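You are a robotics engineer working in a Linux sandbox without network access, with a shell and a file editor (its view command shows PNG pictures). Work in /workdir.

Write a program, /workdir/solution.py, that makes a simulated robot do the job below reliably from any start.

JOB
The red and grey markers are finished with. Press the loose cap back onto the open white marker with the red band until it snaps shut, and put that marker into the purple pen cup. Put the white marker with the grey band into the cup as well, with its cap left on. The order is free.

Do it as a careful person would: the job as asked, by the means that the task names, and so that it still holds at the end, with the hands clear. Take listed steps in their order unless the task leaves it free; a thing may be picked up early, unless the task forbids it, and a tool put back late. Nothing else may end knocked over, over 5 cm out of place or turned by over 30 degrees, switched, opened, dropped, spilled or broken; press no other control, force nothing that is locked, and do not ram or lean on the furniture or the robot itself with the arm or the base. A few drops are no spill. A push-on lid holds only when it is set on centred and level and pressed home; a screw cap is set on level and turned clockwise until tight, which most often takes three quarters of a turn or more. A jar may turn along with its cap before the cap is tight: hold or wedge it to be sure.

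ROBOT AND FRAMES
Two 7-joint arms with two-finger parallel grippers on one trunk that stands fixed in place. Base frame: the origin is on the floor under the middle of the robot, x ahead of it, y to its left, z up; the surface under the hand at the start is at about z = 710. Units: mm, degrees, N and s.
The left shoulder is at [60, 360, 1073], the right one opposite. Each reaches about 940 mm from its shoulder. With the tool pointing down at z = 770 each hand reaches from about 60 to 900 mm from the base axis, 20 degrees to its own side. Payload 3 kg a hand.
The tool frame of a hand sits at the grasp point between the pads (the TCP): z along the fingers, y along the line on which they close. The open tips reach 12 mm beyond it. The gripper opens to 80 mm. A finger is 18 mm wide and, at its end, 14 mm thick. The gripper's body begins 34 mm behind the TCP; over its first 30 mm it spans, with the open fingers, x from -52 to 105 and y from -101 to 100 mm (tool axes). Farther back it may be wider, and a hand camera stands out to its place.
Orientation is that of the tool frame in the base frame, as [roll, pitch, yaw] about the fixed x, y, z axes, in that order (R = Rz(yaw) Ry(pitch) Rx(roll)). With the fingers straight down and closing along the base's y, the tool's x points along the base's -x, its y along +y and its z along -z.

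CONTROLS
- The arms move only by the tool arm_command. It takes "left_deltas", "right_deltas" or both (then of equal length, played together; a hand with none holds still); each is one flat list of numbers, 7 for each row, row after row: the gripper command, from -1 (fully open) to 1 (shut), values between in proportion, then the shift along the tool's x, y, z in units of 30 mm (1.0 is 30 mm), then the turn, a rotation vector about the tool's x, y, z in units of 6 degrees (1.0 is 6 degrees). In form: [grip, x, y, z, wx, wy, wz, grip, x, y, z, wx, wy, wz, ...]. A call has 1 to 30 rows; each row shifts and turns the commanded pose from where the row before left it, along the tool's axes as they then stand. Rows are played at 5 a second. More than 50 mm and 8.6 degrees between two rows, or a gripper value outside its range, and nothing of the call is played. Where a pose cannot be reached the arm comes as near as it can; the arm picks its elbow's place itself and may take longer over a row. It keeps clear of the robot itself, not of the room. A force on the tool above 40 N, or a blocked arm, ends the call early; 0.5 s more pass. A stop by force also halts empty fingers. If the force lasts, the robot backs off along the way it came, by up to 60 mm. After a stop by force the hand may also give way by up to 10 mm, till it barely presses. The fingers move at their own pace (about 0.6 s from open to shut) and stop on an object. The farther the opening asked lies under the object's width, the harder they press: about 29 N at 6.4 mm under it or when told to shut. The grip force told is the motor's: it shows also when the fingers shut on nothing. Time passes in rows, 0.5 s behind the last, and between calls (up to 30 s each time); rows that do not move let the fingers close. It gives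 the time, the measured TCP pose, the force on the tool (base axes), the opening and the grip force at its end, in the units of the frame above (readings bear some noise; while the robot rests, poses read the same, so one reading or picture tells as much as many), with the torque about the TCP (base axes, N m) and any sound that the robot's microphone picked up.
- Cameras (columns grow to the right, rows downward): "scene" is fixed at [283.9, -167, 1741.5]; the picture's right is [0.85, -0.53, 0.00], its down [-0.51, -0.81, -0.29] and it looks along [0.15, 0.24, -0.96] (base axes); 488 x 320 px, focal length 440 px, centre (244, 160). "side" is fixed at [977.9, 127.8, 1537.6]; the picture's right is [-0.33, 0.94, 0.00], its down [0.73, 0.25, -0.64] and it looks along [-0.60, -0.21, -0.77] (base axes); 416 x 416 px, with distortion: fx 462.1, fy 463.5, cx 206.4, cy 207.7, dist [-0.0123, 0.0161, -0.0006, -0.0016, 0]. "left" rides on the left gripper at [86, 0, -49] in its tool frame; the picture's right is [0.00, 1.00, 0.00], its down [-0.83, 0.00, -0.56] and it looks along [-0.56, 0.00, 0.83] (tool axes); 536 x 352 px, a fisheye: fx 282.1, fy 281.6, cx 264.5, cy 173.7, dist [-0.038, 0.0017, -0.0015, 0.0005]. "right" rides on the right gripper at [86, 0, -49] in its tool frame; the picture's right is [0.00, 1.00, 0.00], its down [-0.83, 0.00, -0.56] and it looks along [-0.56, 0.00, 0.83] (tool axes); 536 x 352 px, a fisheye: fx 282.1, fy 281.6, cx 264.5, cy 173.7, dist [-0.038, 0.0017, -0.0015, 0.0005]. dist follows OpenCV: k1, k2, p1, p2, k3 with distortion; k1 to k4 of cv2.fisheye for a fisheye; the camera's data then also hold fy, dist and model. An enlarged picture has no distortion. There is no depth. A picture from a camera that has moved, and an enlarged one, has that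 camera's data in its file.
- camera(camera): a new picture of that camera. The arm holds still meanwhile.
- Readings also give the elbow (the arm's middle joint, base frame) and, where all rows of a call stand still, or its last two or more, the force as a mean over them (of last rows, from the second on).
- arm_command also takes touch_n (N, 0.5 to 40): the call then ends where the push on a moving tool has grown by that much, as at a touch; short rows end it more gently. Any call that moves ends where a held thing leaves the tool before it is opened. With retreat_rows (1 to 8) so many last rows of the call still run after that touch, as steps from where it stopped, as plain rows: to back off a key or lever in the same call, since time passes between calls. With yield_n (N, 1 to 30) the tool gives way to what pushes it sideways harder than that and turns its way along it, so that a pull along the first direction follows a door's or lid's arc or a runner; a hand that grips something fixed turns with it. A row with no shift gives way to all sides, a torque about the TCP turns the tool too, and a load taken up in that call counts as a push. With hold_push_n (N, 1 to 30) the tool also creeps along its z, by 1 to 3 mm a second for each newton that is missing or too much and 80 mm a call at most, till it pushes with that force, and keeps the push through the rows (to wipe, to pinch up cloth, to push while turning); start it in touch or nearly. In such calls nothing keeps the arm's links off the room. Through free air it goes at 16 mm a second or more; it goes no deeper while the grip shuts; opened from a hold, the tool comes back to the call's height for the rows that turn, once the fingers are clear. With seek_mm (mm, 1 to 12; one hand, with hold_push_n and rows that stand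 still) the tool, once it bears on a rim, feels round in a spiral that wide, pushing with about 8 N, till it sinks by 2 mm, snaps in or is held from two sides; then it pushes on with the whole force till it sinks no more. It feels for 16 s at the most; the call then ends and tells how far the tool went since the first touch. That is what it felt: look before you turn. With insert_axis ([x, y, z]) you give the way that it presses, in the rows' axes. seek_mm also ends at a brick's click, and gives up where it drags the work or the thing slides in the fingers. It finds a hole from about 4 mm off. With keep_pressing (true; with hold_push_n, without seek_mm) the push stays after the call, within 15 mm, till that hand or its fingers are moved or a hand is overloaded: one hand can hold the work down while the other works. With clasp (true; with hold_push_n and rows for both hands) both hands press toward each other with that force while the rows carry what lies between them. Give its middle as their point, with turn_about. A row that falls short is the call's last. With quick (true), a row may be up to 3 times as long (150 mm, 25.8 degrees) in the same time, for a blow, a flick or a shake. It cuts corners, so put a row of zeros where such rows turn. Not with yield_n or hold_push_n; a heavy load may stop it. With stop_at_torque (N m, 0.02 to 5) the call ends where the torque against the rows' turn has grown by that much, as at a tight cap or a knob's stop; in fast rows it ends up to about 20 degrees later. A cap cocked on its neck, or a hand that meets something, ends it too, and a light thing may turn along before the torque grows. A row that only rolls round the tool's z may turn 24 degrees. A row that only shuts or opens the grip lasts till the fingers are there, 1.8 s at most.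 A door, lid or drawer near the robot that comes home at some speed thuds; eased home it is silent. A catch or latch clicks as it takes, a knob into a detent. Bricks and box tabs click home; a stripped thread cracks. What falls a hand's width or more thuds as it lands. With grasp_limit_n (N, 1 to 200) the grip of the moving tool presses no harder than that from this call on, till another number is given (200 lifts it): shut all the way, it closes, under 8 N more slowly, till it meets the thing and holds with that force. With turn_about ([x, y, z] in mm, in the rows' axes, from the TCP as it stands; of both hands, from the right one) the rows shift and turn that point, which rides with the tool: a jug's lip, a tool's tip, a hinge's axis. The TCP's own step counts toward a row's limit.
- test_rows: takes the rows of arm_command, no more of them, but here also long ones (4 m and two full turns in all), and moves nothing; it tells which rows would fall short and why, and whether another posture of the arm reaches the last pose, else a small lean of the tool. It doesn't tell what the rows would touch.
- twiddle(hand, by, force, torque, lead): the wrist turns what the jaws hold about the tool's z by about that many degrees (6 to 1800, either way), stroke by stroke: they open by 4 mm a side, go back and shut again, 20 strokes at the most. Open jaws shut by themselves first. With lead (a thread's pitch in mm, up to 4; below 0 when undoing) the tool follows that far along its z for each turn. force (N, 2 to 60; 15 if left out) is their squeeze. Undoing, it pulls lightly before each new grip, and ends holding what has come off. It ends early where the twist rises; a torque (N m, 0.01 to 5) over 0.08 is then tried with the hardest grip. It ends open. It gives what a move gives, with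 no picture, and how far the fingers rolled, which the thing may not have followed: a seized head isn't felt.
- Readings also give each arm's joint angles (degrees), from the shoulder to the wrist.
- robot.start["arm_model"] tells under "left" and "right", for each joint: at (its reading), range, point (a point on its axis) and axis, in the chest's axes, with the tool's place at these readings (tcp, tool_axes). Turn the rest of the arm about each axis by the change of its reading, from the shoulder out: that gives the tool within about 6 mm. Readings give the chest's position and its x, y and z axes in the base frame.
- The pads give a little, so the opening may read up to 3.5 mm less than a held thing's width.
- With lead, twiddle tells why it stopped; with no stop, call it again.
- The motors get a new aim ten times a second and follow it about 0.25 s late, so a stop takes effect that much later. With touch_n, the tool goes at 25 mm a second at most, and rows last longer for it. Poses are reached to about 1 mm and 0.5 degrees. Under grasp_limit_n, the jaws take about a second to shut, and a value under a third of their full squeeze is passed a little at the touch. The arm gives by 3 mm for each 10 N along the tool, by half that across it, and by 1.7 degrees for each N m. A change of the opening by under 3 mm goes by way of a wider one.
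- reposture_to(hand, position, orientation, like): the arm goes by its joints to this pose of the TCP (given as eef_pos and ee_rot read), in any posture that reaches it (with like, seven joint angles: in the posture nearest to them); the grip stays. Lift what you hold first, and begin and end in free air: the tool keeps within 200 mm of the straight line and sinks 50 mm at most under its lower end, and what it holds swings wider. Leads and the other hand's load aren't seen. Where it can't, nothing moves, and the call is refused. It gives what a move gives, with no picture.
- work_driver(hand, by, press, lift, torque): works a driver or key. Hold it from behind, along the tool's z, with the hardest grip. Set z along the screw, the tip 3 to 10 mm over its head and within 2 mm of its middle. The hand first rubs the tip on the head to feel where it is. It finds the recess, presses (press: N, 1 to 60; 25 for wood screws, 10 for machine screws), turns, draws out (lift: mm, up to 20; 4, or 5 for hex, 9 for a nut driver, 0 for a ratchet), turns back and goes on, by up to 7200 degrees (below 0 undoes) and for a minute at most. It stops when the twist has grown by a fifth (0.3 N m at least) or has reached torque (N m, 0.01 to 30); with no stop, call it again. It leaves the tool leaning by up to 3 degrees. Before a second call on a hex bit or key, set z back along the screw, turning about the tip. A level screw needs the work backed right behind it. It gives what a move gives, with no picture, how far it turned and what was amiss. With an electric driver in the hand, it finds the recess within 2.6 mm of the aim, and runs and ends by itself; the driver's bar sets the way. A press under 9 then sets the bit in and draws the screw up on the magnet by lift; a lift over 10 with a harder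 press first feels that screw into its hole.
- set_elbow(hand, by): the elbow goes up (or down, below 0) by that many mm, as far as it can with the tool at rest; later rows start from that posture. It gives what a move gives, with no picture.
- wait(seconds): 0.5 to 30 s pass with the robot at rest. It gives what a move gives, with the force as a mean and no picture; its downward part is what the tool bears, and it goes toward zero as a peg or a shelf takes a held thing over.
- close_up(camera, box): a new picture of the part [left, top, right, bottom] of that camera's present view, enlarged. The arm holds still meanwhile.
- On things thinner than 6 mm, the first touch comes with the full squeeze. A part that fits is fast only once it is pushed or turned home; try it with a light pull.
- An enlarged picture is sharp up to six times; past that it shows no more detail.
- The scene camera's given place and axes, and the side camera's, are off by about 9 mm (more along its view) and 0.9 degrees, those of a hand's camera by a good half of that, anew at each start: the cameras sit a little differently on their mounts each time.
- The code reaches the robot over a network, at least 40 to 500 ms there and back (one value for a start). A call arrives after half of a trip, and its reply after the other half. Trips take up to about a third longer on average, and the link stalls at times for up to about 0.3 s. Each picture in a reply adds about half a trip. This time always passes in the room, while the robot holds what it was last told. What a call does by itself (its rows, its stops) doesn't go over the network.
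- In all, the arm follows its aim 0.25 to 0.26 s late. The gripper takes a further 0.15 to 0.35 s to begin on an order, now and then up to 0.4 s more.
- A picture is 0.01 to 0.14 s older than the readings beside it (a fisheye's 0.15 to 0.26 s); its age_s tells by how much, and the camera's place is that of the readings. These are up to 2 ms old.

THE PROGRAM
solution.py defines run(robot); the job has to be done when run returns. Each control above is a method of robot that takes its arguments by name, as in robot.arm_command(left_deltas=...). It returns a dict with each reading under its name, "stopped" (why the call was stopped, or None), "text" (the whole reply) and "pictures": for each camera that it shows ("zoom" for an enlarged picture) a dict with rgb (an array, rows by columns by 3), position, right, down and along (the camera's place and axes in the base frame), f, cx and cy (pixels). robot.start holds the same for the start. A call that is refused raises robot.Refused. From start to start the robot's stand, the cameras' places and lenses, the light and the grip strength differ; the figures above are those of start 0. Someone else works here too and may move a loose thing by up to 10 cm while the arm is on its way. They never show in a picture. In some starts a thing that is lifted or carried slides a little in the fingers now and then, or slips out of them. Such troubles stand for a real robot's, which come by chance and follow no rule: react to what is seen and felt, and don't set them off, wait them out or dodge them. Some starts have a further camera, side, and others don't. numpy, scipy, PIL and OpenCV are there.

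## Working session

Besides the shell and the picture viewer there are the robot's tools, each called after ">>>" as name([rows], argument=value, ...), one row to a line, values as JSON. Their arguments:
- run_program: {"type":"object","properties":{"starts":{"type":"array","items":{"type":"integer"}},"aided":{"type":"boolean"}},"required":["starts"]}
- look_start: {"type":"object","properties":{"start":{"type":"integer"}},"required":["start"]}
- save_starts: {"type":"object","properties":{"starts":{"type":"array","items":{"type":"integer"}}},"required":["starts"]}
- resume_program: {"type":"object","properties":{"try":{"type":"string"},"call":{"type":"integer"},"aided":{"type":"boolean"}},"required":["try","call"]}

Start 0 reads:
time: 0.0
left_eef_pos: [515.9, 264.8, 1024.8]
left_ee_rot: [180.0, 0.0, -180.0]
left_force: [0.3, -0.4, 1.0]
left_ft_torque: [0.02, -0.03, 0.03]
left_width: 80.1
left_gripper_force: 0.1
left_joint angles: [6.0, -10.8, 5.7, 138.0, 1.3, 52.7, 10.7]
left_elbow: [84.2, 349.8, 1399.4]
right_eef_pos: [581.5, -261.1, 1022.3]
right_ee_rot: [180.0, 0.0, 180.0]
right_force: [0.0, 0.9, -0.1]
right_ft_torque: [0.03, -0.04, -0.02]
right_width: 80.1
right_gripper_force: 0.0
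right_joint angles: [6.2, 0.3, 4.6, 125.8, 0.0, 53.9, 10.8]
right_elbow: [144.3, -346.3, 1389.8]
chest position: [-0.1, -0.1, 1073.0]
chest axes: [[1.0, -0.0002, 0.0], [0.0002, 1.0, 0.0], [0.0, 0.0, 1.0]]
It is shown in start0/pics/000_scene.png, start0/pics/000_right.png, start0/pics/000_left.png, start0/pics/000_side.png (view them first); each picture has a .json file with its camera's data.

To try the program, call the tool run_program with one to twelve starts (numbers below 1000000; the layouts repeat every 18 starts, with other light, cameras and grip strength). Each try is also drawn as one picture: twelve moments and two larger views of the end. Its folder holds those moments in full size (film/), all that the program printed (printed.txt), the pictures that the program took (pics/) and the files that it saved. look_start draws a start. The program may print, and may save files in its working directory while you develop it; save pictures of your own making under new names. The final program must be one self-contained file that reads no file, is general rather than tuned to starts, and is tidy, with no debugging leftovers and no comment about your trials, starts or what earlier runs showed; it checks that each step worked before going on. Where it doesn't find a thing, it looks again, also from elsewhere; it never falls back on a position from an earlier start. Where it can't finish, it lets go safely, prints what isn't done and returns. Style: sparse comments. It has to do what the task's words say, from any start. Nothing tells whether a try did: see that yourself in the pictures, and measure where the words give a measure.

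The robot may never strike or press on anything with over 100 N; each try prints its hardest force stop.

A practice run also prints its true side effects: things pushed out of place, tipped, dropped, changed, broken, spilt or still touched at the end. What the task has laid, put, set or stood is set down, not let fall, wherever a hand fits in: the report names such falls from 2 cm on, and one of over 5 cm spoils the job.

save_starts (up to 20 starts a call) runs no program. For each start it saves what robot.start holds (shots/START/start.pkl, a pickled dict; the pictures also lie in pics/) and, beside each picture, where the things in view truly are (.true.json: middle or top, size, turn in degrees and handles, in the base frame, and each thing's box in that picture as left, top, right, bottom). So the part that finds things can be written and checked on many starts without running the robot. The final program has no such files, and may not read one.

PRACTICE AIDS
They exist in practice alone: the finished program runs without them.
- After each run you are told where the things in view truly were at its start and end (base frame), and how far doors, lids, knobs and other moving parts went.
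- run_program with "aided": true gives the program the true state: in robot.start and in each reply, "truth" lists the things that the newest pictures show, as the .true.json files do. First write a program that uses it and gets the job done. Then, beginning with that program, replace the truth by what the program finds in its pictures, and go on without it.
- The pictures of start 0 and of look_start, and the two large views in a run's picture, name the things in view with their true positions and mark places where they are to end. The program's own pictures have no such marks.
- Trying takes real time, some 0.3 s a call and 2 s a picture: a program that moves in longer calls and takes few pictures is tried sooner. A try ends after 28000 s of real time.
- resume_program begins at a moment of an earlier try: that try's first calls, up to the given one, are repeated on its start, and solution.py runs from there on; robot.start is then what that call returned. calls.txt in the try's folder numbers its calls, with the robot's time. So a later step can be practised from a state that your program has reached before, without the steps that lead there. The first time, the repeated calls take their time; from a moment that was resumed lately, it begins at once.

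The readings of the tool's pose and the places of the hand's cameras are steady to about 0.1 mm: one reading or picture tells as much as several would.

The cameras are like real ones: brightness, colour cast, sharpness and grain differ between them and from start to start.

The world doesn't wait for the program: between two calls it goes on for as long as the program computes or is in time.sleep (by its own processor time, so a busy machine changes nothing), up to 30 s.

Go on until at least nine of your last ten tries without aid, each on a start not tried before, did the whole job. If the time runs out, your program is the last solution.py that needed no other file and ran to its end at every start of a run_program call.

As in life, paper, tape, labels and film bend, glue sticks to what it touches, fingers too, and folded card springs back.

```bash
cd /workdir; ls -laR . | head -50; for f in start0/pics/*.json; do echo $f; cat $f; echo; done; nproc; free -g; python3 -c "import cv2, scipy, numpy; print(cv2.__version__, scipy.__version__, numpy.__version__)"; pip list 2>/dev/null
```

```text
.:
total 16
drwxr-xr-x  4 agent agent 4096 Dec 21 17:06 .
drwxr-xr-x 22 root  root  4096 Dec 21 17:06 ..
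drwxr-xr-x  2 agent agent 4096 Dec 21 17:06 pics
drwxr-xr-x  3 agent agent 4096 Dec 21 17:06 start0

./pics:
total 8
drwxr-xr-x 2 agent agent 4096 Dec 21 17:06 .
drwxr-xr-x 4 agent agent 4096 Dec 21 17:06 ..

./start0:
total 12
drwxr-xr-x 3 agent agent 4096 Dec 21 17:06 .
drwxr-xr-x 4 agent agent 4096 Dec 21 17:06 ..
drwxr-xr-x 2 agent agent 4096 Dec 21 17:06 pics

./start0/pics:
total 952
drwxr-xr-x 2 agent agent   4096 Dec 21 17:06 .
drwxr-xr-x 3 agent agent   4096 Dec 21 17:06 ..
-rw-r--r-- 1 agent agent    271 Jan  1  1970 000_left.json
-rw-r--r-- 1 agent agent 256785 Jan  1  1970 000_left.png
-rw-r--r-- 1 agent agent    268 Jan  1  1970 000_right.json
-rw-r--r-- 1 agent agent 222524 Jan  1  1970 000_right.png
-rw-r--r-- 1 agent agent    197 Jan  1  1970 000_scene.json
-rw-r--r-- 1 agent agent 237070 Jan  1  1970 000_scene.png
-rw-r--r-- 1 agent agent    276 Jan  1  1970 000_side.json
-rw-r--r-- 1 agent agent 229256 Jan  1  1970 000_side.png
start0/pics/000_left.json
{"position": [429.4, 265.6, 1073.4], "right": [0.0004, 1.0, -0.0006], "down": [0.8267, -0.0001, 0.5627], "along": [0.5627, -0.0008, -0.8267], "f": 282.1, "cx": 264.5, "cy": 173.7, "fy": 281.6, "dist": [-0.038, 0.0017, -0.0015, 0.0005], "model": "fisheye", "age_s": 0.242}
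start0/pics/000_right.json
{"position": [495.8, -260.5, 1071.5], "right": [0.0004, 1.0, -0.0006], "down": [0.8267, 0.0, 0.5626], "along": [0.5626, -0.0007, -0.8267], "f": 282.1, "cx": 264.5, "cy": 173.7, "fy": 281.6, "dist": [-0.038, 0.0017, -0.0015, 0.0005], "model": "fisheye", "age_s": 0.185}
start0/pics/000_scene.json
{"position": [283.9, -167.0, 1741.5], "right": [0.8455, -0.5339, 0.0], "down": [-0.5116, -0.8103, -0.2859], "along": [0.1526, 0.2417, -0.9583], "f": 439.6, "cx": 244.0, "cy": 160.0, "age_s": 0.086}
start0/pics/000_side.json
{"position": [977.9, 127.8, 1537.6], "right": [-0.3293, 0.9442, 0.0], "down": [0.7286, 0.2541, -0.6361], "along": [-0.6006, -0.2095, -0.7716], "f": 462.1, "cx": 206.4, "cy": 207.7, "fy": 463.5, "dist": [-0.0123, 0.0161, -0.0006, -0.0016, 0], "model": "radial", "age_s": 0.082}
2
               total        used        free      shared  buff/cache   available
Mem:               3           0           3           0           0           3
Swap:              0           0           0
4.12.0 1.16.1 2.3.5
```

View /workdir/start0/pics/000_scene.png

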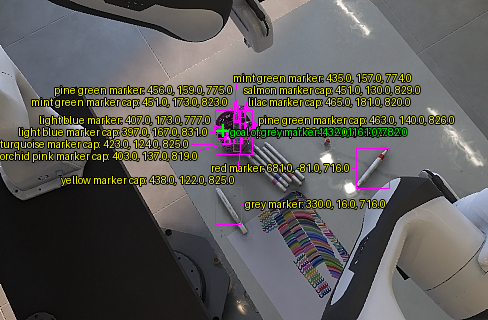

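View /workdir/start0/pics/000_right.png

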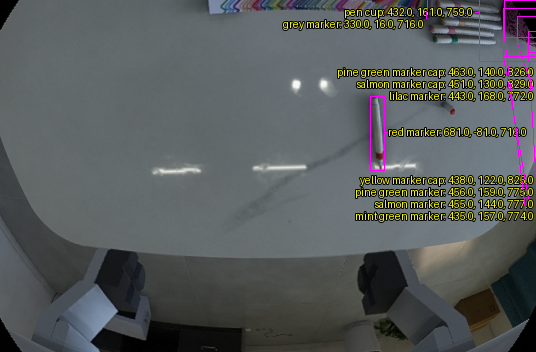

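View /workdir/start0/pics/000_left.png

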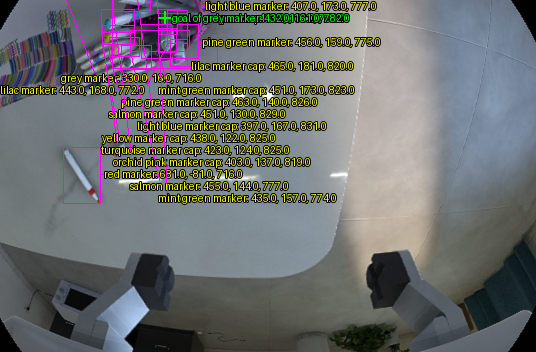

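View /workdir/start0/pics/000_side.png

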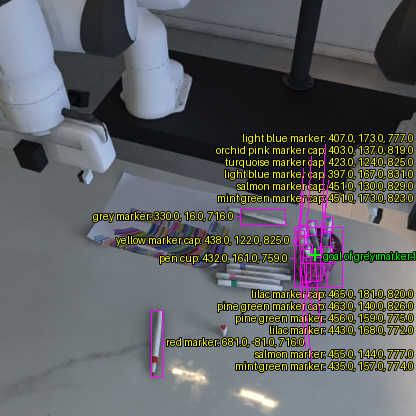

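>>> save_starts(starts=[0,1,2,3,4,5,6,7,8,9,10,11,12,13,14,15,16,17])

```text
shots/0: start.pkl, pics/000_scene.true.json, pics/000_right.true.json, pics/000_left.true.json, pics/000_side.true.json
shots/1: start.pkl, pics/000_scene.true.json, pics/000_right.true.json, pics/000_left.true.json, pics/000_side.true.json
shots/2: start.pkl, pics/000_scene.true.json, pics/000_right.true.json, pics/000_left.true.json, pics/000_side.true.json
shots/3: start.pkl, pics/000_scene.true.json, pics/000_right.true.json, pics/000_left.true.json, pics/000_side.true.json
shots/4: start.pkl, pics/000_scene.true.json, pics/000_right.true.json, pics/000_left.true.json, pics/000_side.true.json
shots/5: start.pkl, pics/000_scene.true.json, pics/000_right.true.json, pics/000_left.true.json, pics/000_side.true.json
shots/6: start.pkl, pics/000_scene.true.json, pics/000_right.true.json, pics/000_left.true.json, pics/000_side.true.json
shots/7: start.pkl, pics/000_scene.true.json, pics/000_right.true.json, pics/000_left.true.json, pics/000_side.true.json
shots/8: start.pkl, pics/000_scene.true.json, pics/000_right.true.json, pics/000_left.true.json, pics/000_side.true.json
shots/9: start.pkl, pics/000_scene.true.json, pics/000_right.true.json, pics/000_left.true.json, pics/000_side.true.json
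shots/10: start.pkl, pics/000_scene.true.json, pics/000_right.true.json, pics/000_left.true.json, pics/000_side.true.json
shots/11: start.pkl, pics/000_scene.true.json, pics/000_right.true.json, pics/000_left.true.json, pics/000_side.true.json
shots/12: start.pkl, pics/000_scene.true.json, pics/000_right.true.json, pics/000_left.true.json, pics/000_side.true.json
shots/13: start.pkl, pics/000_scene.true.json, pics/000_right.true.json, pics/000_left.true.json, pics/000_side.true.json
shots/14: start.pkl, pics/000_scene.true.json, pics/000_right.true.json, pics/000_left.true.json, pics/000_side.true.json
shots/15: start.pkl, pics/000_scene.true.json, pics/000_right.true.json, pics/000_left.true.json, pics/000_side.true.json
shots/16: start.pkl, pics/000_scene.true.json, pics/000_right.true.json, pics/000_left.true.json, pics/000_side.true.json
shots/17: start.pkl, pics/000_scene.true.json, pics/000_right.true.json, pics/000_left.true.json, pics/000_side.true.json
```

```bash
cd /workdir; ls -R shots/0; for f in shots/0/pics/*.true.json; do echo $f; cat $f; echo; done; python3 -c "
import pickle
s=pickle.load(open('shots/0/start.pkl','rb'))
for k,v in s.items():
    if k=='pictures':
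        for c,p in v.items(): print(c,{a:(b if a!='rgb' else b.shape) for a,b in p.items()})
    else: print(k,':',v)
"
```

```text
shots/0:
pics
start.pkl

shots/0/pics:
000_left.json
000_left.png
000_left.true.json
000_right.json
000_right.png
000_right.true.json
000_scene.json
000_scene.png
000_scene.true.json
000_side.json
000_side.png
000_side.true.json
shots/0/pics/000_left.true.json
{"time_s": 0.0, "things": [{"name": "red marker", "centre": [681.0, -81.0, 716.0], "size": [12.0, 13.0, 128.0], "yaw": -127.0, "tilt": 90, "foot_top_z": [710.0, 722.0], "box": [63, 147, 100, 203]}, {"name": "pen cup", "centre": [432.0, 161.0, 759.0], "size": [86.0, 86.0, 98.0], "yaw": -90.0, "tilt": 0, "foot_top_z": [710.0, 808.0], "box": [112, -27, 217, 68]}, {"name": "grey marker", "centre": [330.0, 16.0, 716.0], "size": [12.0, 13.0, 128.0], "yaw": -92.0, "tilt": 90, "foot_top_z": [710.0, 722.0], "box": [61, -47, 128, -14]}, {"name": "lilac marker cap", "centre": [465.0, 181.0, 820.0], "size": [12.0, 13.0, 30.0], "yaw": -154.0, "tilt": 29, "foot_top_z": [804.0, 836.0], "box": [170, 39, 187, 66]}, {"name": "mint green marker cap", "centre": [451.0, 173.0, 823.0], "size": [12.0, 13.0, 30.0], "yaw": -139.0, "tilt": 25, "foot_top_z": [807.0, 840.0], "box": [158, 28, 176, 52]}, {"name": "pine green marker cap", "centre": [463.0, 140.0, 826.0], "size": [12.0, 13.0, 30.0], "yaw": 106.0, "tilt": 21, "foot_top_z": [810.0, 843.0], "box": [121, 45, 151, 69]}, {"name": "salmon marker cap", "centre": [451.0, 130.0, 829.0], "size": [12.0, 13.0, 30.0], "yaw": 79.0, "tilt": 16, "foot_top_z": [813.0, 845.0], "box": [109, 37, 139, 56]}, {"name": "light blue marker cap", "centre": [397.0, 167.0, 831.0], "size": [12.0, 13.0, 30.0], "yaw": 27.0, "tilt": 12, "foot_top_z": [815.0, 847.0], "box": [137, -28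, 170, -2]}, {"name": "yellow marker cap", "centre": [438.0, 122.0, 825.0], "size": [12.0, 13.0, 30.0], "yaw": 84.0, "tilt": 23, "foot_top_z": [809.0, 841.0], "box": [102, 25, 134, 44]}, {"name": "turquoise marker cap", "centre": [423.0, 124.0, 825.0], "size": [12.0, 13.0, 30.0], "yaw": 101.0, "tilt": 23, "foot_top_z": [808.0, 841.0], "box": [101, 9, 134, 32]}, {"name": "orchid pink marker cap", "centre": [403.0, 137.0, 819.0], "size": [12.0, 13.0, 30.0], "yaw": 62.0, "tilt": 30, "foot_top_z": [802.0, 835.0], "box": [113, -17, 150, 11]}, {"name": "pine green marker", "centre": [456.0, 159.0, 775.0], "size": [12.0, 13.0, 128.0], "yaw": 106.0, "tilt": 21, "foot_top_z": [714.0, 837.0], "box": [141, 24, 198, 58]}, {"name": "lilac marker", "centre": [443.0, 168.0, 772.0], "size": [12.0, 13.0, 128.0], "yaw": -154.0, "tilt": 29, "foot_top_z": [713.0, 831.0], "box": [167, 10, 187, 43]}, {"name": "salmon marker", "centre": [455.0, 144.0, 777.0], "size": [12.0, 13.0, 128.0], "yaw": 79.0, "tilt": 16, "foot_top_z": [714.0, 840.0], "box": [130, 30, 189, 51]}, {"name": "light blue marker", "centre": [407.0, 173.0, 777.0], "size": [12.0, 13.0, 128.0], "yaw": 27.0, "tilt": 12, "foot_top_z": [714.0, 841.0], "box": [157, -22, 201, 13]}, {"name": "mint green marker", "centre": [435.0, 157.0, 774.0], "size": [12.0, 13.0, 128.0], "yaw": -139.0, "tilt": 25, "foot_top_z": [713.0, 834.0], "box": [158, 9, 177, 34]}]}
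shots/0/pics/000_right.true.json
{"time_s": 0.0, "things": [{"name": "red marker", "centre": [681.0, -81.0, 716.0], "size": [12.0, 13.0, 128.0], "yaw": -127.0, "tilt": 90, "foot_top_z": [710.0, 722.0], "box": [370, 96, 384, 170]}, {"name": "pen cup", "centre": [432.0, 161.0, 759.0], "size": [86.0, 86.0, 98.0], "yaw": -90.0, "tilt": 0, "foot_top_z": [710.0, 808.0], "box": [479, -32, 554, 61]}, {"name": "grey marker", "centre": [330.0, 16.0, 716.0], "size": [12.0, 13.0, 128.0], "yaw": -92.0, "tilt": 90, "foot_top_z": [710.0, 722.0], "box": [430, -85, 492, -46]}, {"name": "lilac marker cap", "centre": [465.0, 181.0, 820.0], "size": [12.0, 13.0, 30.0], "yaw": -154.0, "tilt": 29, "foot_top_z": [804.0, 836.0]}, {"name": "mint green marker cap", "centre": [451.0, 173.0, 823.0], "size": [12.0, 13.0, 30.0], "yaw": -139.0, "tilt": 25, "foot_top_z": [807.0, 840.0]}, {"name": "pine green marker cap", "centre": [463.0, 140.0, 826.0], "size": [12.0, 13.0, 30.0], "yaw": 106.0, "tilt": 21, "foot_top_z": [810.0, 843.0], "box": [542, 39, 552, 54]}, {"name": "salmon marker cap", "centre": [451.0, 130.0, 829.0], "size": [12.0, 13.0, 30.0], "yaw": 79.0, "tilt": 16, "foot_top_z": [813.0, 845.0], "box": [541, 30, 549, 44]}, {"name": "light blue marker cap", "centre": [397.0, 167.0, 831.0], "size": [12.0, 13.0, 30.0], "yaw": 27.0, "tilt": 12, "foot_top_z": [815.0, 847.0]}, {"name": "yellow marker cap", "centre": [438.0, 122.0, 825.0], "size": [12.0, 13.0, 30.0], "yaw": 84.0, "tilt": 23, "foot_top_z": [809.0, 841.0], "box": [538, 21, 546, 34]}, {"name": "turquoise marker cap", "centre": [423.0, 124.0, 825.0], "size": [12.0, 13.0, 30.0], "yaw": 101.0, "tilt": 23, "foot_top_z": [808.0, 841.0]}, {"name": "orchid pink marker cap", "centre": [403.0, 137.0, 819.0], "size": [12.0, 13.0, 30.0], "yaw": 62.0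, "tilt": 30, "foot_top_z": [802.0, 835.0]}, {"name": "pine green marker", "centre": [456.0, 159.0, 775.0], "size": [12.0, 13.0, 128.0], "yaw": 106.0, "tilt": 21, "foot_top_z": [714.0, 837.0], "box": [528, 31, 549, 52]}, {"name": "lilac marker", "centre": [443.0, 168.0, 772.0], "size": [12.0, 13.0, 128.0], "yaw": -154.0, "tilt": 29, "foot_top_z": [713.0, 831.0], "box": [517, 16, 549, 43]}, {"name": "salmon marker", "centre": [455.0, 144.0, 777.0], "size": [12.0, 13.0, 128.0], "yaw": 79.0, "tilt": 16, "foot_top_z": [714.0, 840.0], "box": [503, 8, 553, 56]}, {"name": "light blue marker", "centre": [407.0, 173.0, 777.0], "size": [12.0, 13.0, 128.0], "yaw": 27.0, "tilt": 12, "foot_top_z": [714.0, 841.0]}, {"name": "mint green marker", "centre": [435.0, 157.0, 774.0], "size": [12.0, 13.0, 128.0], "yaw": -139.0, "tilt": 25, "foot_top_z": [713.0, 834.0], "box": [504, 0, 547, 37]}]}
shots/0/pics/000_scene.true.json
{"time_s": 0.0, "things": [{"name": "red marker", "centre": [681.0, -81.0, 716.0], "size": [12.0, 13.0, 128.0], "yaw": -127.0, "tilt": 90, "foot_top_z": [710.0, 722.0], "box": [356, 148, 389, 188]}, {"name": "pen cup", "centre": [432.0, 161.0, 759.0], "size": [86.0, 86.0, 98.0], "yaw": -90.0, "tilt": 0, "foot_top_z": [710.0, 808.0], "box": [215, 110, 252, 154]}, {"name": "grey marker", "centre": [330.0, 16.0, 716.0], "size": [12.0, 13.0, 128.0], "yaw": -92.0, "tilt": 90, "foot_top_z": [710.0, 722.0], "box": [215, 187, 241, 224]}, {"name": "lilac marker cap", "centre": [465.0, 181.0, 820.0], "size": [12.0, 13.0, 30.0], "yaw": -154.0, "tilt": 29, "foot_top_z": [804.0, 836.0], "box": [238, 105, 244, 117]}, {"name": "mint green marker cap", "centre": [451.0, 173.0, 823.0], "size": [12.0, 13.0, 30.0], "yaw": -139.0, "tilt": 25, "foot_top_z": [807.0, 840.0], "box": [234, 110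, 240, 122]}, {"name": "pine green marker cap", "centre": [463.0, 140.0, 826.0], "size": [12.0, 13.0, 30.0], "yaw": 106.0, "tilt": 21, "foot_top_z": [810.0, 843.0], "box": [245, 121, 254, 128]}, {"name": "salmon marker cap", "centre": [451.0, 130.0, 829.0], "size": [12.0, 13.0, 30.0], "yaw": 79.0, "tilt": 16, "foot_top_z": [813.0, 845.0], "box": [244, 127, 250, 134]}, {"name": "light blue marker cap", "centre": [397.0, 167.0, 831.0], "size": [12.0, 13.0, 30.0], "yaw": 27.0, "tilt": 12, "foot_top_z": [815.0, 847.0], "box": [214, 126, 221, 133]}, {"name": "yellow marker cap", "centre": [438.0, 122.0, 825.0], "size": [12.0, 13.0, 30.0], "yaw": 84.0, "tilt": 23, "foot_top_z": [809.0, 841.0], "box": [241, 134, 248, 139]}, {"name": "turquoise marker cap", "centre": [423.0, 124.0, 825.0], "size": [12.0, 13.0, 30.0], "yaw": 101.0, "tilt": 23, "foot_top_z": [808.0, 841.0], "box": [234, 137, 242, 143]}, {"name": "orchid pink marker cap", "centre": [403.0, 137.0, 819.0], "size": [12.0, 13.0, 30.0], "yaw": 62.0, "tilt": 30, "foot_top_z": [802.0, 835.0], "box": [224, 136, 230, 144]}, {"name": "pine green marker", "centre": [456.0, 159.0, 775.0], "size": [12.0, 13.0, 128.0], "yaw": 106.0, "tilt": 21, "foot_top_z": [714.0, 837.0], "box": [239, 123, 246, 132]}, {"name": "lilac marker", "centre": [443.0, 168.0, 772.0], "size": [12.0, 13.0, 128.0], "yaw": -154.0, "tilt": 29, "foot_top_z": [713.0, 831.0]}, {"name": "salmon marker", "centre": [455.0, 144.0, 777.0], "size": [12.0, 13.0, 128.0], "yaw": 79.0, "tilt": 16, "foot_top_z": [714.0, 840.0]}, {"name": "light blue marker", "centre": [407.0, 173.0, 777.0], "size": [12.0, 13.0, 128.0], "yaw": 27.0, "tilt": 12, "foot_top_z": [714.0, 841.0], "box": [217, 129, 226, 138]}, {"name": "mint green marker", "centre": [435.0, 157.0, 774.0], "size":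 [12.0, 13.0, 128.0], "yaw": -139.0, "tilt": 25, "foot_top_z": [713.0, 834.0], "box": [233, 120, 240, 151]}]}
shots/0/pics/000_side.true.json
{"time_s": 0.0, "things": [{"name": "red marker", "centre": [681.0, -81.0, 716.0], "size": [12.0, 13.0, 128.0], "yaw": -127.0, "tilt": 90, "foot_top_z": [710.0, 722.0], "box": [151, 310, 162, 377]}, {"name": "pen cup", "centre": [432.0, 161.0, 759.0], "size": [86.0, 86.0, 98.0], "yaw": -90.0, "tilt": 0, "foot_top_z": [710.0, 808.0], "box": [294, 227, 342, 287]}, {"name": "grey marker", "centre": [330.0, 16.0, 716.0], "size": [12.0, 13.0, 128.0], "yaw": -92.0, "tilt": 90, "foot_top_z": [710.0, 722.0], "box": [240, 209, 285, 225]}, {"name": "lilac marker cap", "centre": [465.0, 181.0, 820.0], "size": [12.0, 13.0, 30.0], "yaw": -154.0, "tilt": 29, "foot_top_z": [804.0, 836.0], "box": [323, 254, 334, 263]}, {"name": "mint green marker cap", "centre": [451.0, 173.0, 823.0], "size": [12.0, 13.0, 30.0], "yaw": -139.0, "tilt": 25, "foot_top_z": [807.0, 840.0], "box": [320, 246, 332, 255]}, {"name": "pine green marker cap", "centre": [463.0, 140.0, 826.0], "size": [12.0, 13.0, 30.0], "yaw": 106.0, "tilt": 21, "foot_top_z": [810.0, 843.0], "box": [303, 244, 312, 257]}, {"name": "salmon marker cap", "centre": [451.0, 130.0, 829.0], "size": [12.0, 13.0, 30.0], "yaw": 79.0, "tilt": 16, "foot_top_z": [813.0, 845.0], "box": [299, 235, 307, 249]}, {"name": "light blue marker cap", "centre": [397.0, 167.0, 831.0], "size": [12.0, 13.0, 30.0], "yaw": 27.0, "tilt": 12, "foot_top_z": [815.0, 847.0], "box": [324, 217, 332, 233]}, {"name": "yellow marker cap", "centre": [438.0, 122.0, 825.0], "size": [12.0, 13.0, 30.0], "yaw": 84.0, "tilt": 23, "foot_top_z": [809.0, 841.0], "box": [296, 230, 304, 245]}, {"name": "turquoise marker cap", "centre": [423.0,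 124.0, 825.0], "size": [12.0, 13.0, 30.0], "yaw": 101.0, "tilt": 23, "foot_top_z": [808.0, 841.0], "box": [299, 225, 308, 237]}, {"name": "orchid pink marker cap", "centre": [403.0, 137.0, 819.0], "size": [12.0, 13.0, 30.0], "yaw": 62.0, "tilt": 30, "foot_top_z": [802.0, 835.0], "box": [307, 220, 316, 235]}, {"name": "pine green marker", "centre": [456.0, 159.0, 775.0], "size": [12.0, 13.0, 128.0], "yaw": 106.0, "tilt": 21, "foot_top_z": [714.0, 837.0], "box": [306, 254, 320, 281]}, {"name": "lilac marker", "centre": [443.0, 168.0, 772.0], "size": [12.0, 13.0, 128.0], "yaw": -154.0, "tilt": 29, "foot_top_z": [713.0, 831.0], "box": [315, 257, 325, 263]}, {"name": "salmon marker", "centre": [455.0, 144.0, 777.0], "size": [12.0, 13.0, 128.0], "yaw": 79.0, "tilt": 16, "foot_top_z": [714.0, 840.0], "box": [300, 249, 310, 282]}, {"name": "light blue marker", "centre": [407.0, 173.0, 777.0], "size": [12.0, 13.0, 128.0], "yaw": 27.0, "tilt": 12, "foot_top_z": [714.0, 841.0], "box": [321, 231, 330, 257]}, {"name": "mint green marker", "centre": [435.0, 157.0, 774.0], "size": [12.0, 13.0, 128.0], "yaw": -139.0, "tilt": 25, "foot_top_z": [713.0, 834.0], "box": [300, 249, 322, 263]}]}
stopped : None
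text : time: 0.0
left_eef_pos: [515.9, 264.8, 1024.8]
left_ee_rot: [180.0, 0.0, -180.0]
left_force: [0.3, -0.4, 1.0]
left_ft_torque: [0.02, -0.03, 0.03]
left_width: 80.1
left_gripper_force: 0.1
left_joint angles: [6.0, -10.8, 5.7, 138.0, 1.3, 52.7, 10.7]
left_elbow: [84.2, 349.8, 1399.4]
right_eef_pos: [581.5, -261.1, 1022.3]
right_ee_rot: [180.0, 0.0, 180.0]
right_force: [0.0, 0.9, -0.1]
right_ft_torque: [0.03, -0.04, -0.02]
right_width: 80.1
right_gripper_force: 0.0
right_joint angles: [6.2, 0.3, 4.6, 125.8, 0.0, 53.9, 10.8]
right_elbow: [144.3, -346.3, 1389.8]
chest position: [-0.1, -0.1, 1073.0]
chest axes: [[1.0, -0.0002, 0.0], [0.0002, 1.0, 0.0], [0.0, 0.0, 1.0]]
time : 0.0
left_eef_pos : [515.9, 264.8, 1024.8]
left_ee_rot : [180.0, 0.0, -180.0]
left_force : [0.3, -0.4, 1.0]
left_ft_torque : [0.02, -0.03, 0.03]
left_width : 80.1
left_gripper_force : 0.1
left_joint angles : [6.0, -10.8, 5.7, 138.0, 1.3, 52.7, 10.7]
left_elbow : [84.2, 349.8, 1399.4]
right_eef_pos : [581.5, -261.1, 1022.3]
right_ee_rot : [180.0, 0.0, 180.0]
right_force : [0.0, 0.9, -0.1]
right_ft_torque : [0.03, -0.04, -0.02]
right_width : 80.1
right_gripper_force : 0.0
right_joint angles : [6.2, 0.3, 4.6, 125.8, 0.0, 53.9, 10.8]
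right_elbow : [144.3, -346.3, 1389.8]
chest position : [-0.1, -0.1, 1073.0]
chest axes : [[1.0, -0.0002, 0.0], [0.0002, 1.0, 0.0], [0.0, 0.0, 1.0]]
scene {'position': array([ 283.9, -167. , 1741.5]), 'right': array([ 0.8455, -0.5339,  0.    ]), 'down': array([-0.5116, -0.8103, -0.2859]), 'along': array([ 0.1526,  0.2417, -0.9583]), 'f': 439.6, 'cx': 244.0, 'cy': 160.0, 'age_s': 0.086, 'rgb': (320, 488, 3)}
right {'position': array([ 495.8, -260.5, 1071.5]), 'right': array([ 4.e-04,  1.e+00, -6.e-04]), 'down': array([0.8267, 0.    , 0.5626]), 'along': array([ 5.626e-01, -7.000e-04, -8.267e-01]), 'f': 282.1, 'cx': 264.5, 'cy': 173.7, 'fy': 281.6, 'dist': array([-0.038 ,  0.0017, -0.0015,  0.0005]), 'model': 'fisheye', 'age_s': 0.185, 'rgb': (352, 536, 3)}
left {'position': array([ 429.4,  265.6, 1073.4]), 'right': array([ 4.e-04,  1.e+00, -6.e-04]), 'down': array([ 8.267e-01, -1.000e-04,  5.627e-01]), 'along': array([ 5.627e-01, -8.000e-04, -8.267e-01]), 'f': 282.1, 'cx': 264.5, 'cy': 173.7, 'fy': 281.6, 'dist': array([-0.038 ,  0.0017, -0.0015,  0.0005]), 'model': 'fisheye', 'age_s': 0.242, 'rgb': (352, 536, 3)}
side {'position': array([ 977.9,  127.8, 1537.6]), 'right': array([-0.3293,  0.9442,  0.    ]), 'down': array([ 0.7286,  0.2541, -0.6361]), 'along': array([-0.6006, -0.2095, -0.7716]), 'f': 462.1, 'cx': 206.4, 'cy': 207.7, 'fy': 463.5, 'dist': array([-0.0123,  0.0161, -0.0006, -0.0016,  0.    ]), 'model': 'radial', 'age_s': 0.082, 'rgb': (416, 416, 3)}
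arm_model : {'left': {'at': [6.0, -10.77, 5.67, 138.01, 1.33, 52.72, 10.75], 'range': [[-164.0, 164.0], [-99.0, 99.0], [-164.0, 164.0], [6.0, 174.0], [-164.0, 164.0], [-33.0, 179.0], [-209.0, 119.0]], 'point': [[60.0, 360.0, 0.0], [60.0, 360.0, 0.0], [1.3, 366.2, 310.4], [80.6, 349.6, 325.8], [429.5, 281.4, 158.8], [429.5, 281.4, 158.8], [515.9, 265.0, 51.7]], 'axis': [[0.0, 0.0, -1.0], [0.1045, 0.9945, 0.0], [0.1858, -0.0195, -0.9824], [0.2005, 0.9795, 0.0184], [-0.7816, 0.1486, 0.6058], [0.1867, 0.9824, -0.0001], [0.0002, 0.0, 1.0]], 'slides': [False, False, False, False, False, False, False], 'tcp': [515.9, 265.0, -48.3], 'tool_axes': [[-1.0, 0.0002, 0.0002], [0.0002, 1.0, 0.0], [-0.0002, 0.0, -1.0]]}, 'right': {'at': [6.16, 0.27, 4.6, 125.79, -0.03, 53.94, 10.79], 'range': [[-164.0, 164.0], [-99.0, 99.0], [-164.0, 164.0], [6.0, 174.0], [-164.0, 164.0], [-33.0, 179.0], [-209.0, 119.0]], 'point': [[60.0, -360.0, 0.0], [60.0, -360.0, 0.0], [61.5, -359.8, 316.0], [142.5, -344.4, 315.6], [495.2, -277.3, 156.3], [495.2, -277.3, 156.3], [581.6, -260.9, 49.3]], 'axis': [[0.0, 0.0, 1.0], [-0.1074, 0.9942, 0.0], [0.0046, 0.0005, 1.0], [-0.1868, 0.9824, 0.0004], [0.7942, 0.1512, -0.5886], [-0.1871, 0.9824, 0.0], [0.0, 0.0, -1.0]], 'slides': [False, False, False, False, False, False, False], 'tcp': [581.6, -260.9, -50.7], 'tool_axes': [[-1.0, 0.0002, 0.0], [0.0002, 1.0, 0.0], [0.0, 0.0, -1.0]]}}
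```

```bash
cd /workdir; mkdir -p dev v; cat > dev/summ.py <<'E'
import pickle, json, glob, numpy as np, cv2, sys
for n in range(18):
    s=pickle.load(open(f'shots/{n}/start.pkl','rb'))
    T={}
    for f in glob.glob(f'shots/{n}/pics/*.true.json'):
        for t in json.load(open(f))['things']: T[t['name']]=t
    print(n, list(s['pictures']), s['left_eef_pos'], s['right_eef_pos'], s['chest position'], s['pictures']['scene']['position'], s['pictures']['scene']['rgb'].shape, s['pictures']['left']['rgb'].shape, s['pictures']['left']['f'])
    for k in T:
        if k.startswith(('red','grey','pen')): print('    ',k,T[k]['centre'],T[k]['size'],T[k]['yaw'],T[k]['tilt'],T[k]['foot_top_z'])
    print('     other',[k for k in T if not k.startswith(('red','grey','pen'))])
E
python3 dev/summ.py
python3 - <<'E'
import pickle, numpy as np, cv2
for k in range(3):
    ims=[]
    for n in range(k*6,k*6+6):
        s=pickle.load(open(f'/workdir/shots/{n}/start.pkl','rb'))
        im=s['pictures']['scene']['rgb'][:,:,::-1]
        im=cv2.resize(im,(732,480),interpolation=cv2.INTER_CUBIC); cv2.putText(im,str(n),(5,25),0,1,(0,255,255),2)
        ims.append(im)
    cv2.imwrite(f'/workdir/v/scene{k}.png',np.vstack([np.hstack(ims[i:i+2]) for i in (0,2,4)]))
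E
```

```text
0 ['scene', 'right', 'left', 'side'] [515.9, 264.8, 1024.8] [581.5, -261.1, 1022.3] [-0.1, -0.1, 1073.0] [ 283.9 -167.  1741.5] (320, 488, 3) (352, 536, 3) 282.1
     red marker [681.0, -81.0, 716.0] [12.0, 13.0, 128.0] -127.0 90 [710.0, 722.0]
     pen cup [432.0, 161.0, 759.0] [86.0, 86.0, 98.0] -90.0 0 [710.0, 808.0]
     grey marker [330.0, 16.0, 716.0] [12.0, 13.0, 128.0] -92.0 90 [710.0, 722.0]
     other ['lilac marker cap', 'mint green marker cap', 'pine green marker cap', 'salmon marker cap', 'light blue marker cap', 'yellow marker cap', 'turquoise marker cap', 'orchid pink marker cap', 'pine green marker', 'lilac marker', 'salmon marker', 'light blue marker', 'mint green marker']
1 ['scene', 'right', 'left', 'side'] [556.8, 258.8, 1042.3] [504.8, -224.0, 1074.0] [-0.0, 0.0, 1073.1] [  95.1  -49.1 1728.1] (320, 488, 3) (352, 536, 3) 282.1
     red marker [681.0, -131.0, 716.0] [12.0, 13.0, 128.0] -127.0 90 [710.0, 722.0]
     pen cup [432.0, 111.0, 759.0] [86.0, 86.0, 98.0] -90.0 0 [710.0, 808.0]
     grey marker [330.0, -34.0, 716.0] [12.0, 13.0, 128.0] -92.0 90 [710.0, 722.0]
     other ['lilac marker cap', 'mint green marker cap', 'pine green marker cap', 'salmon marker cap', 'light blue marker cap', 'yellow marker cap', 'turquoise marker cap', 'orchid pink marker cap', 'pine green marker', 'lilac marker', 'salmon marker', 'light blue marker', 'mint green marker']
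2 ['scene', 'right', 'left', 'side'] [523.1, 202.1, 1125.3] [446.5, -307.4, 1027.2] [-0.1, -0.0, 1073.0] [ 274.7 -233.7 1751.6] (320, 488, 3) (352, 536, 3) 282.1
     red marker [681.0, -181.0, 716.0] [12.0, 13.0, 128.0] -127.0 90 [710.0, 722.0]
     pen cup [432.0, 61.0, 759.0] [86.0, 86.0, 98.0] -90.0 0 [710.0, 808.0]
     grey marker [330.0, -84.0, 716.0] [12.0, 13.0, 128.0] -92.0 90 [710.0, 722.0]
     grey marker cap [331.0, -139.0, 716.0] [12.0, 13.0, 30.0] -92.0 90 [710.0, 722.0]
     other ['striped drawing', 'lilac marker cap', 'mint green marker cap', 'pine green marker cap', 'light blue marker cap', 'salmon marker cap', 'yellow marker cap', 'turquoise marker cap', 'orchid pink marker cap', 'mauve marker cap', 'rose pink marker cap', 'cornflower blue marker cap']
3 ['scene', 'right', 'left', 'side'] [582.3, 352.7, 1030.9] [536.1, -249.4, 1094.5] [0.1, -0.1, 1072.8] [ 479.7   51.8 1782.2] (320, 488, 3) (352, 536, 3) 282.1
     red marker [681.0, -81.0, 716.0] [12.0, 13.0, 128.0] -127.0 90 [710.0, 722.0]
     pen cup [432.0, 161.0, 759.0] [86.0, 86.0, 98.0] -90.0 0 [710.0, 808.0]
     grey marker [330.0, 16.0, 716.0] [12.0, 13.0, 128.0] -92.0 90 [710.0, 722.0]
     other ['lilac marker cap', 'mint green marker cap', 'pine green marker cap', 'salmon marker cap', 'light blue marker cap', 'yellow marker cap', 'turquoise marker cap', 'pine green marker', 'orchid pink marker cap', 'lilac marker', 'salmon marker', 'light blue marker', 'mint green marker']
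4 ['scene', 'right', 'left', 'side'] [627.5, 207.5, 1051.9] [560.6, -216.4, 1086.4] [-0.1, 0.1, 1072.9] [ 188.2  218.9 1722.1] (320, 488, 3) (352, 536, 3) 282.1
     red marker [681.0, -131.0, 716.0] [12.0, 13.0, 128.0] -127.0 90 [710.0, 722.0]
     pen cup [432.0, 111.0, 759.0] [86.0, 86.0, 98.0] -90.0 0 [710.0, 808.0]
     grey marker [330.0, -34.0, 716.0] [12.0, 13.0, 128.0] -92.0 90 [710.0, 722.0]
     other ['lilac marker cap', 'mint green marker cap', 'pine green marker cap', 'salmon marker cap', 'yellow marker cap', 'light blue marker cap', 'turquoise marker cap', 'pine green marker', 'orchid pink marker cap', 'salmon marker', 'lilac marker', 'yellow marker', 'mint green marker']
5 ['scene', 'right', 'left', 'side'] [626.8, 136.2, 1103.5] [589.5, -302.7, 1079.2] [0.1, 0.2, 1072.9] [ 449.7  -13.2 1768.5] (320, 488, 3) (352, 536, 3) 282.1
     red marker [681.0, -181.0, 716.0] [12.0, 13.0, 128.0] -127.0 90 [710.0, 722.0]
     pen cup [432.0, 61.0, 759.0] [86.0, 86.0, 98.0] -90.0 0 [710.0, 808.0]
     grey marker [330.0, -84.0, 716.0] [12.0, 13.0, 128.0] -92.0 90 [710.0, 722.0]
     other ['lilac marker cap', 'pine green marker cap', 'mint green marker cap', 'salmon marker cap', 'yellow marker cap', 'turquoise marker cap', 'light blue marker cap', 'orchid pink marker cap', 'pine green marker', 'salmon marker', 'lilac marker', 'yellow marker', 'mint green marker']
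6 ['scene', 'right', 'left', 'side'] [603.7, 272.5, 1031.4] [664.8, -179.2, 1045.4] [0.0, -0.2, 1073.0] [ 257.9  -44.9 1764. ] (320, 488, 3) (352, 536, 3) 282.1
     red marker [681.0, -81.0, 716.0] [12.0, 13.0, 128.0] -127.0 90 [710.0, 722.0]
     pen cup [432.0, 161.0, 759.0] [86.0, 86.0, 98.0] -90.0 0 [710.0, 808.0]
     grey marker [330.0, 16.0, 716.0] [12.0, 13.0, 128.0] -92.0 90 [710.0, 722.0]
     other ['lilac marker cap', 'mint green marker cap', 'pine green marker cap', 'salmon marker cap', 'yellow marker cap', 'light blue marker cap', 'turquoise marker cap', 'pine green marker', 'orchid pink marker cap', 'salmon marker', 'lilac marker', 'yellow marker', 'mint green marker']
7 ['scene', 'right', 'left', 'side'] [502.5, 189.9, 1045.1] [491.3, -264.7, 1031.5] [0.2, -0.2, 1072.9] [ 374.3 -120.  1767. ] (320, 488, 3) (352, 536, 3) 282.1
     red marker [681.0, -131.0, 716.0] [12.0, 13.0, 128.0] -127.0 90 [710.0, 722.0]
     pen cup [432.0, 111.0, 759.0] [86.0, 86.0, 98.0] -90.0 0 [710.0, 808.0]
     grey marker [330.0, -34.0, 716.0] [12.0, 13.0, 128.0] -92.0 90 [710.0, 722.0]
     other ['lilac marker cap', 'mint green marker cap', 'pine green marker cap', 'salmon marker cap', 'light blue marker cap', 'yellow marker cap', 'turquoise marker cap', 'orchid pink marker cap', 'pine green marker', 'salmon marker', 'lilac marker', 'light blue marker', 'yellow marker']
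8 ['scene', 'right', 'left', 'side'] [530.8, 183.6, 1089.9] [493.8, -289.2, 1043.6] [0.1, 0.1, 1072.9] [ 459.1   26.  1777.6] (320, 488, 3) (352, 536, 3) 282.1
     red marker [681.0, -181.0, 716.0] [12.0, 13.0, 128.0] -127.0 90 [710.0, 722.0]
     pen cup [432.0, 61.0, 759.0] [86.0, 86.0, 98.0] -90.0 0 [710.0, 808.0]
     grey marker [330.0, -84.0, 716.0] [12.0, 13.0, 128.0] -92.0 90 [710.0, 722.0]
     other ['lilac marker cap', 'mint green marker cap', 'pine green marker cap', 'salmon marker cap', 'light blue marker cap', 'yellow marker cap', 'turquoise marker cap', 'orchid pink marker cap', 'striped drawing', 'pine green marker', 'lilac marker', 'salmon marker', 'light blue marker']
9 ['scene', 'right', 'left', 'side'] [619.0, 212.8, 1088.8] [589.9, -292.0, 1120.7] [0.0, 0.0, 1073.1] [ 289.4  117.1 1747.6] (320, 488, 3) (352, 536, 3) 282.1
     red marker [681.0, -131.0, 716.0] [12.0, 13.0, 128.0] -127.0 90 [710.0, 722.0]
     pen cup [432.0, 111.0, 759.0] [86.0, 86.0, 98.0] -90.0 0 [710.0, 808.0]
     grey marker [330.0, -34.0, 716.0] [12.0, 13.0, 128.0] -92.0 90 [710.0, 722.0]
     other ['lilac marker cap', 'mint green marker cap', 'pine green marker cap', 'salmon marker cap', 'yellow marker cap', 'light blue marker cap', 'turquoise marker cap', 'orchid pink marker cap', 'pine green marker', 'salmon marker', 'lilac marker', 'yellow marker', 'mint green marker']
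10 ['scene', 'right', 'left', 'side'] [644.6, 118.2, 1067.8] [432.6, -292.1, 1074.4] [-0.1, -0.1, 1073.1] [ 439.  -198.5 1763.4] (320, 488, 3) (352, 536, 3) 282.1
     red marker [681.0, -181.0, 716.0] [12.0, 13.0, 128.0] -127.0 90 [710.0, 722.0]
     pen cup [432.0, 61.0, 759.0] [86.0, 86.0, 98.0] -90.0 0 [710.0, 808.0]
     grey marker [330.0, -84.0, 716.0] [12.0, 13.0, 128.0] -92.0 90 [710.0, 722.0]
     other ['lilac marker cap', 'pine green marker cap', 'mint green marker cap', 'salmon marker cap', 'yellow marker cap', 'turquoise marker cap', 'light blue marker cap', 'orchid pink marker cap', 'pine green marker', 'salmon marker', 'striped drawing', 'lilac marker', 'yellow marker']
11 ['scene', 'right', 'left', 'side'] [499.1, 222.7, 1026.8] [485.7, -214.8, 1060.0] [0.2, -0.1, 1073.1] [ 432.6 -125.5 1775.7] (320, 488, 3) (352, 536, 3) 282.1
     red marker [681.0, -131.0, 716.0] [12.0, 13.0, 128.0] -127.0 90 [710.0, 722.0]
     pen cup [432.0, 111.0, 759.0] [86.0, 86.0, 98.0] -90.0 0 [710.0, 808.0]
     grey marker [330.0, -34.0, 716.0] [12.0, 13.0, 128.0] -92.0 90 [710.0, 722.0]
     other ['lilac marker cap', 'mint green marker cap', 'pine green marker cap', 'light blue marker cap', 'salmon marker cap', 'yellow marker cap', 'turquoise marker cap', 'orchid pink marker cap', 'pine green marker', 'lilac marker', 'light blue marker', 'salmon marker', 'mint green marker']
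12 ['scene', 'right', 'left', 'side'] [618.6, 204.1, 1104.6] [433.6, -309.3, 1065.8] [0.1, 0.1, 1073.0] [ 743.    -5.9 1715. ] (320, 488, 3) (352, 536, 3) 282.1
     red marker [681.0, -181.0, 716.0] [12.0, 13.0, 128.0] -127.0 90 [710.0, 722.0]
     pen cup [432.0, 61.0, 759.0] [86.0, 86.0, 98.0] -90.0 0 [710.0, 808.0]
     grey marker [330.0, -84.0, 716.0] [12.0, 13.0, 128.0] -92.0 90 [710.0, 722.0]
     grey marker cap [331.0, -139.0, 716.0] [12.0, 13.0, 30.0] -92.0 90 [710.0, 722.0]
     other ['lilac marker cap', 'mint green marker cap', 'striped drawing', 'pine green marker cap', 'salmon marker cap', 'light blue marker cap', 'yellow marker cap', 'turquoise marker cap', 'orchid pink marker cap', 'pine green marker', 'salmon marker', 'mauve marker cap']
13 ['scene', 'right', 'left', 'side'] [636.5, 253.4, 1050.8] [603.0, -339.0, 1116.4] [0.1, 0.0, 1073.2] [ 280.1  166.1 1733.4] (320, 488, 3) (352, 536, 3) 282.1
     red marker [681.0, -131.0, 716.0] [12.0, 13.0, 128.0] -127.0 90 [710.0, 722.0]
     pen cup [432.0, 111.0, 759.0] [86.0, 86.0, 98.0] -90.0 0 [710.0, 808.0]
     grey marker [330.0, -34.0, 716.0] [12.0, 13.0, 128.0] -92.0 90 [710.0, 722.0]
     other ['lilac marker cap', 'mint green marker cap', 'pine green marker cap', 'salmon marker cap', 'yellow marker cap', 'light blue marker cap', 'turquoise marker cap', 'pine green marker', 'orchid pink marker cap', 'salmon marker', 'lilac marker', 'yellow marker', 'mint green marker']
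14 ['scene', 'right', 'left', 'side'] [663.2, 208.6, 1038.7] [528.0, -361.6, 1046.3] [0.2, 0.1, 1072.9] [ 255.  -225.5 1746.1] (320, 488, 3) (352, 536, 3) 282.1
     red marker [681.0, -181.0, 716.0] [12.0, 13.0, 128.0] -127.0 90 [710.0, 722.0]
     pen cup [432.0, 61.0, 759.0] [86.0, 86.0, 98.0] -90.0 0 [710.0, 808.0]
     grey marker [330.0, -84.0, 716.0] [12.0, 13.0, 128.0] -92.0 90 [710.0, 722.0]
     other ['lilac marker cap', 'mint green marker cap', 'pine green marker cap', 'salmon marker cap', 'yellow marker cap', 'light blue marker cap', 'striped drawing', 'turquoise marker cap', 'pine green marker', 'salmon marker', 'lilac marker', 'orchid pink marker cap', 'yellow marker']
15 ['scene', 'right', 'left', 'side'] [492.2, 188.8, 1109.0] [466.2, -219.6, 1122.2] [0.1, 0.0, 1073.1] [ 459.6   45.2 1775.4] (320, 488, 3) (352, 536, 3) 282.1
     red marker [681.0, -131.0, 716.0] [12.0, 13.0, 128.0] -127.0 90 [710.0, 722.0]
     pen cup [432.0, 111.0, 759.0] [86.0, 86.0, 98.0] -90.0 0 [710.0, 808.0]
     grey marker [330.0, -34.0, 716.0] [12.0, 13.0, 128.0] -92.0 90 [710.0, 722.0]
     other ['lilac marker cap', 'mint green marker cap', 'pine green marker cap', 'light blue marker cap', 'salmon marker cap', 'yellow marker cap', 'turquoise marker cap', 'orchid pink marker cap', 'pine green marker', 'salmon marker', 'lilac marker', 'light blue marker', 'mint green marker']
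16 ['scene', 'right', 'left', 'side'] [508.0, 146.5, 1097.5] [538.5, -344.2, 1098.3] [-0.1, 0.1, 1073.1] [ 167.1  -63.1 1730.3] (320, 488, 3) (352, 536, 3) 282.1
     red marker [681.0, -181.0, 716.0] [12.0, 13.0, 128.0] -127.0 90 [710.0, 722.0]
     pen cup [432.0, 61.0, 759.0] [86.0, 86.0, 98.0] -90.0 0 [710.0, 808.0]
     grey marker [330.0, -84.0, 716.0] [12.0, 13.0, 128.0] -92.0 90 [710.0, 722.0]
     other ['lilac marker cap', 'mint green marker cap', 'pine green marker cap', 'salmon marker cap', 'light blue marker cap', 'yellow marker cap', 'turquoise marker cap', 'orchid pink marker cap', 'pine green marker', 'salmon marker', 'lilac marker', 'light blue marker', 'yellow marker']
17 ['scene', 'right', 'left', 'side'] [564.7, 216.5, 1028.8] [480.7, -343.6, 1113.4] [-0.1, 0.0, 1073.0] [ 297.8 -137.1 1767.6] (320, 488, 3) (352, 536, 3) 282.1
     red marker [681.0, -181.0, 716.0] [12.0, 13.0, 128.0] -127.0 90 [710.0, 722.0]
     pen cup [432.0, 61.0, 759.0] [86.0, 86.0, 98.0] -90.0 0 [710.0, 808.0]
     grey marker [330.0, -84.0, 716.0] [12.0, 13.0, 128.0] -92.0 90 [710.0, 722.0]
     other ['lilac marker cap', 'mint green marker cap', 'pine green marker cap', 'salmon marker cap', 'light blue marker cap', 'yellow marker cap', 'turquoise marker cap', 'orchid pink marker cap', 'pine green marker', 'lilac marker', 'salmon marker', 'mint green marker', 'light blue marker']
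```

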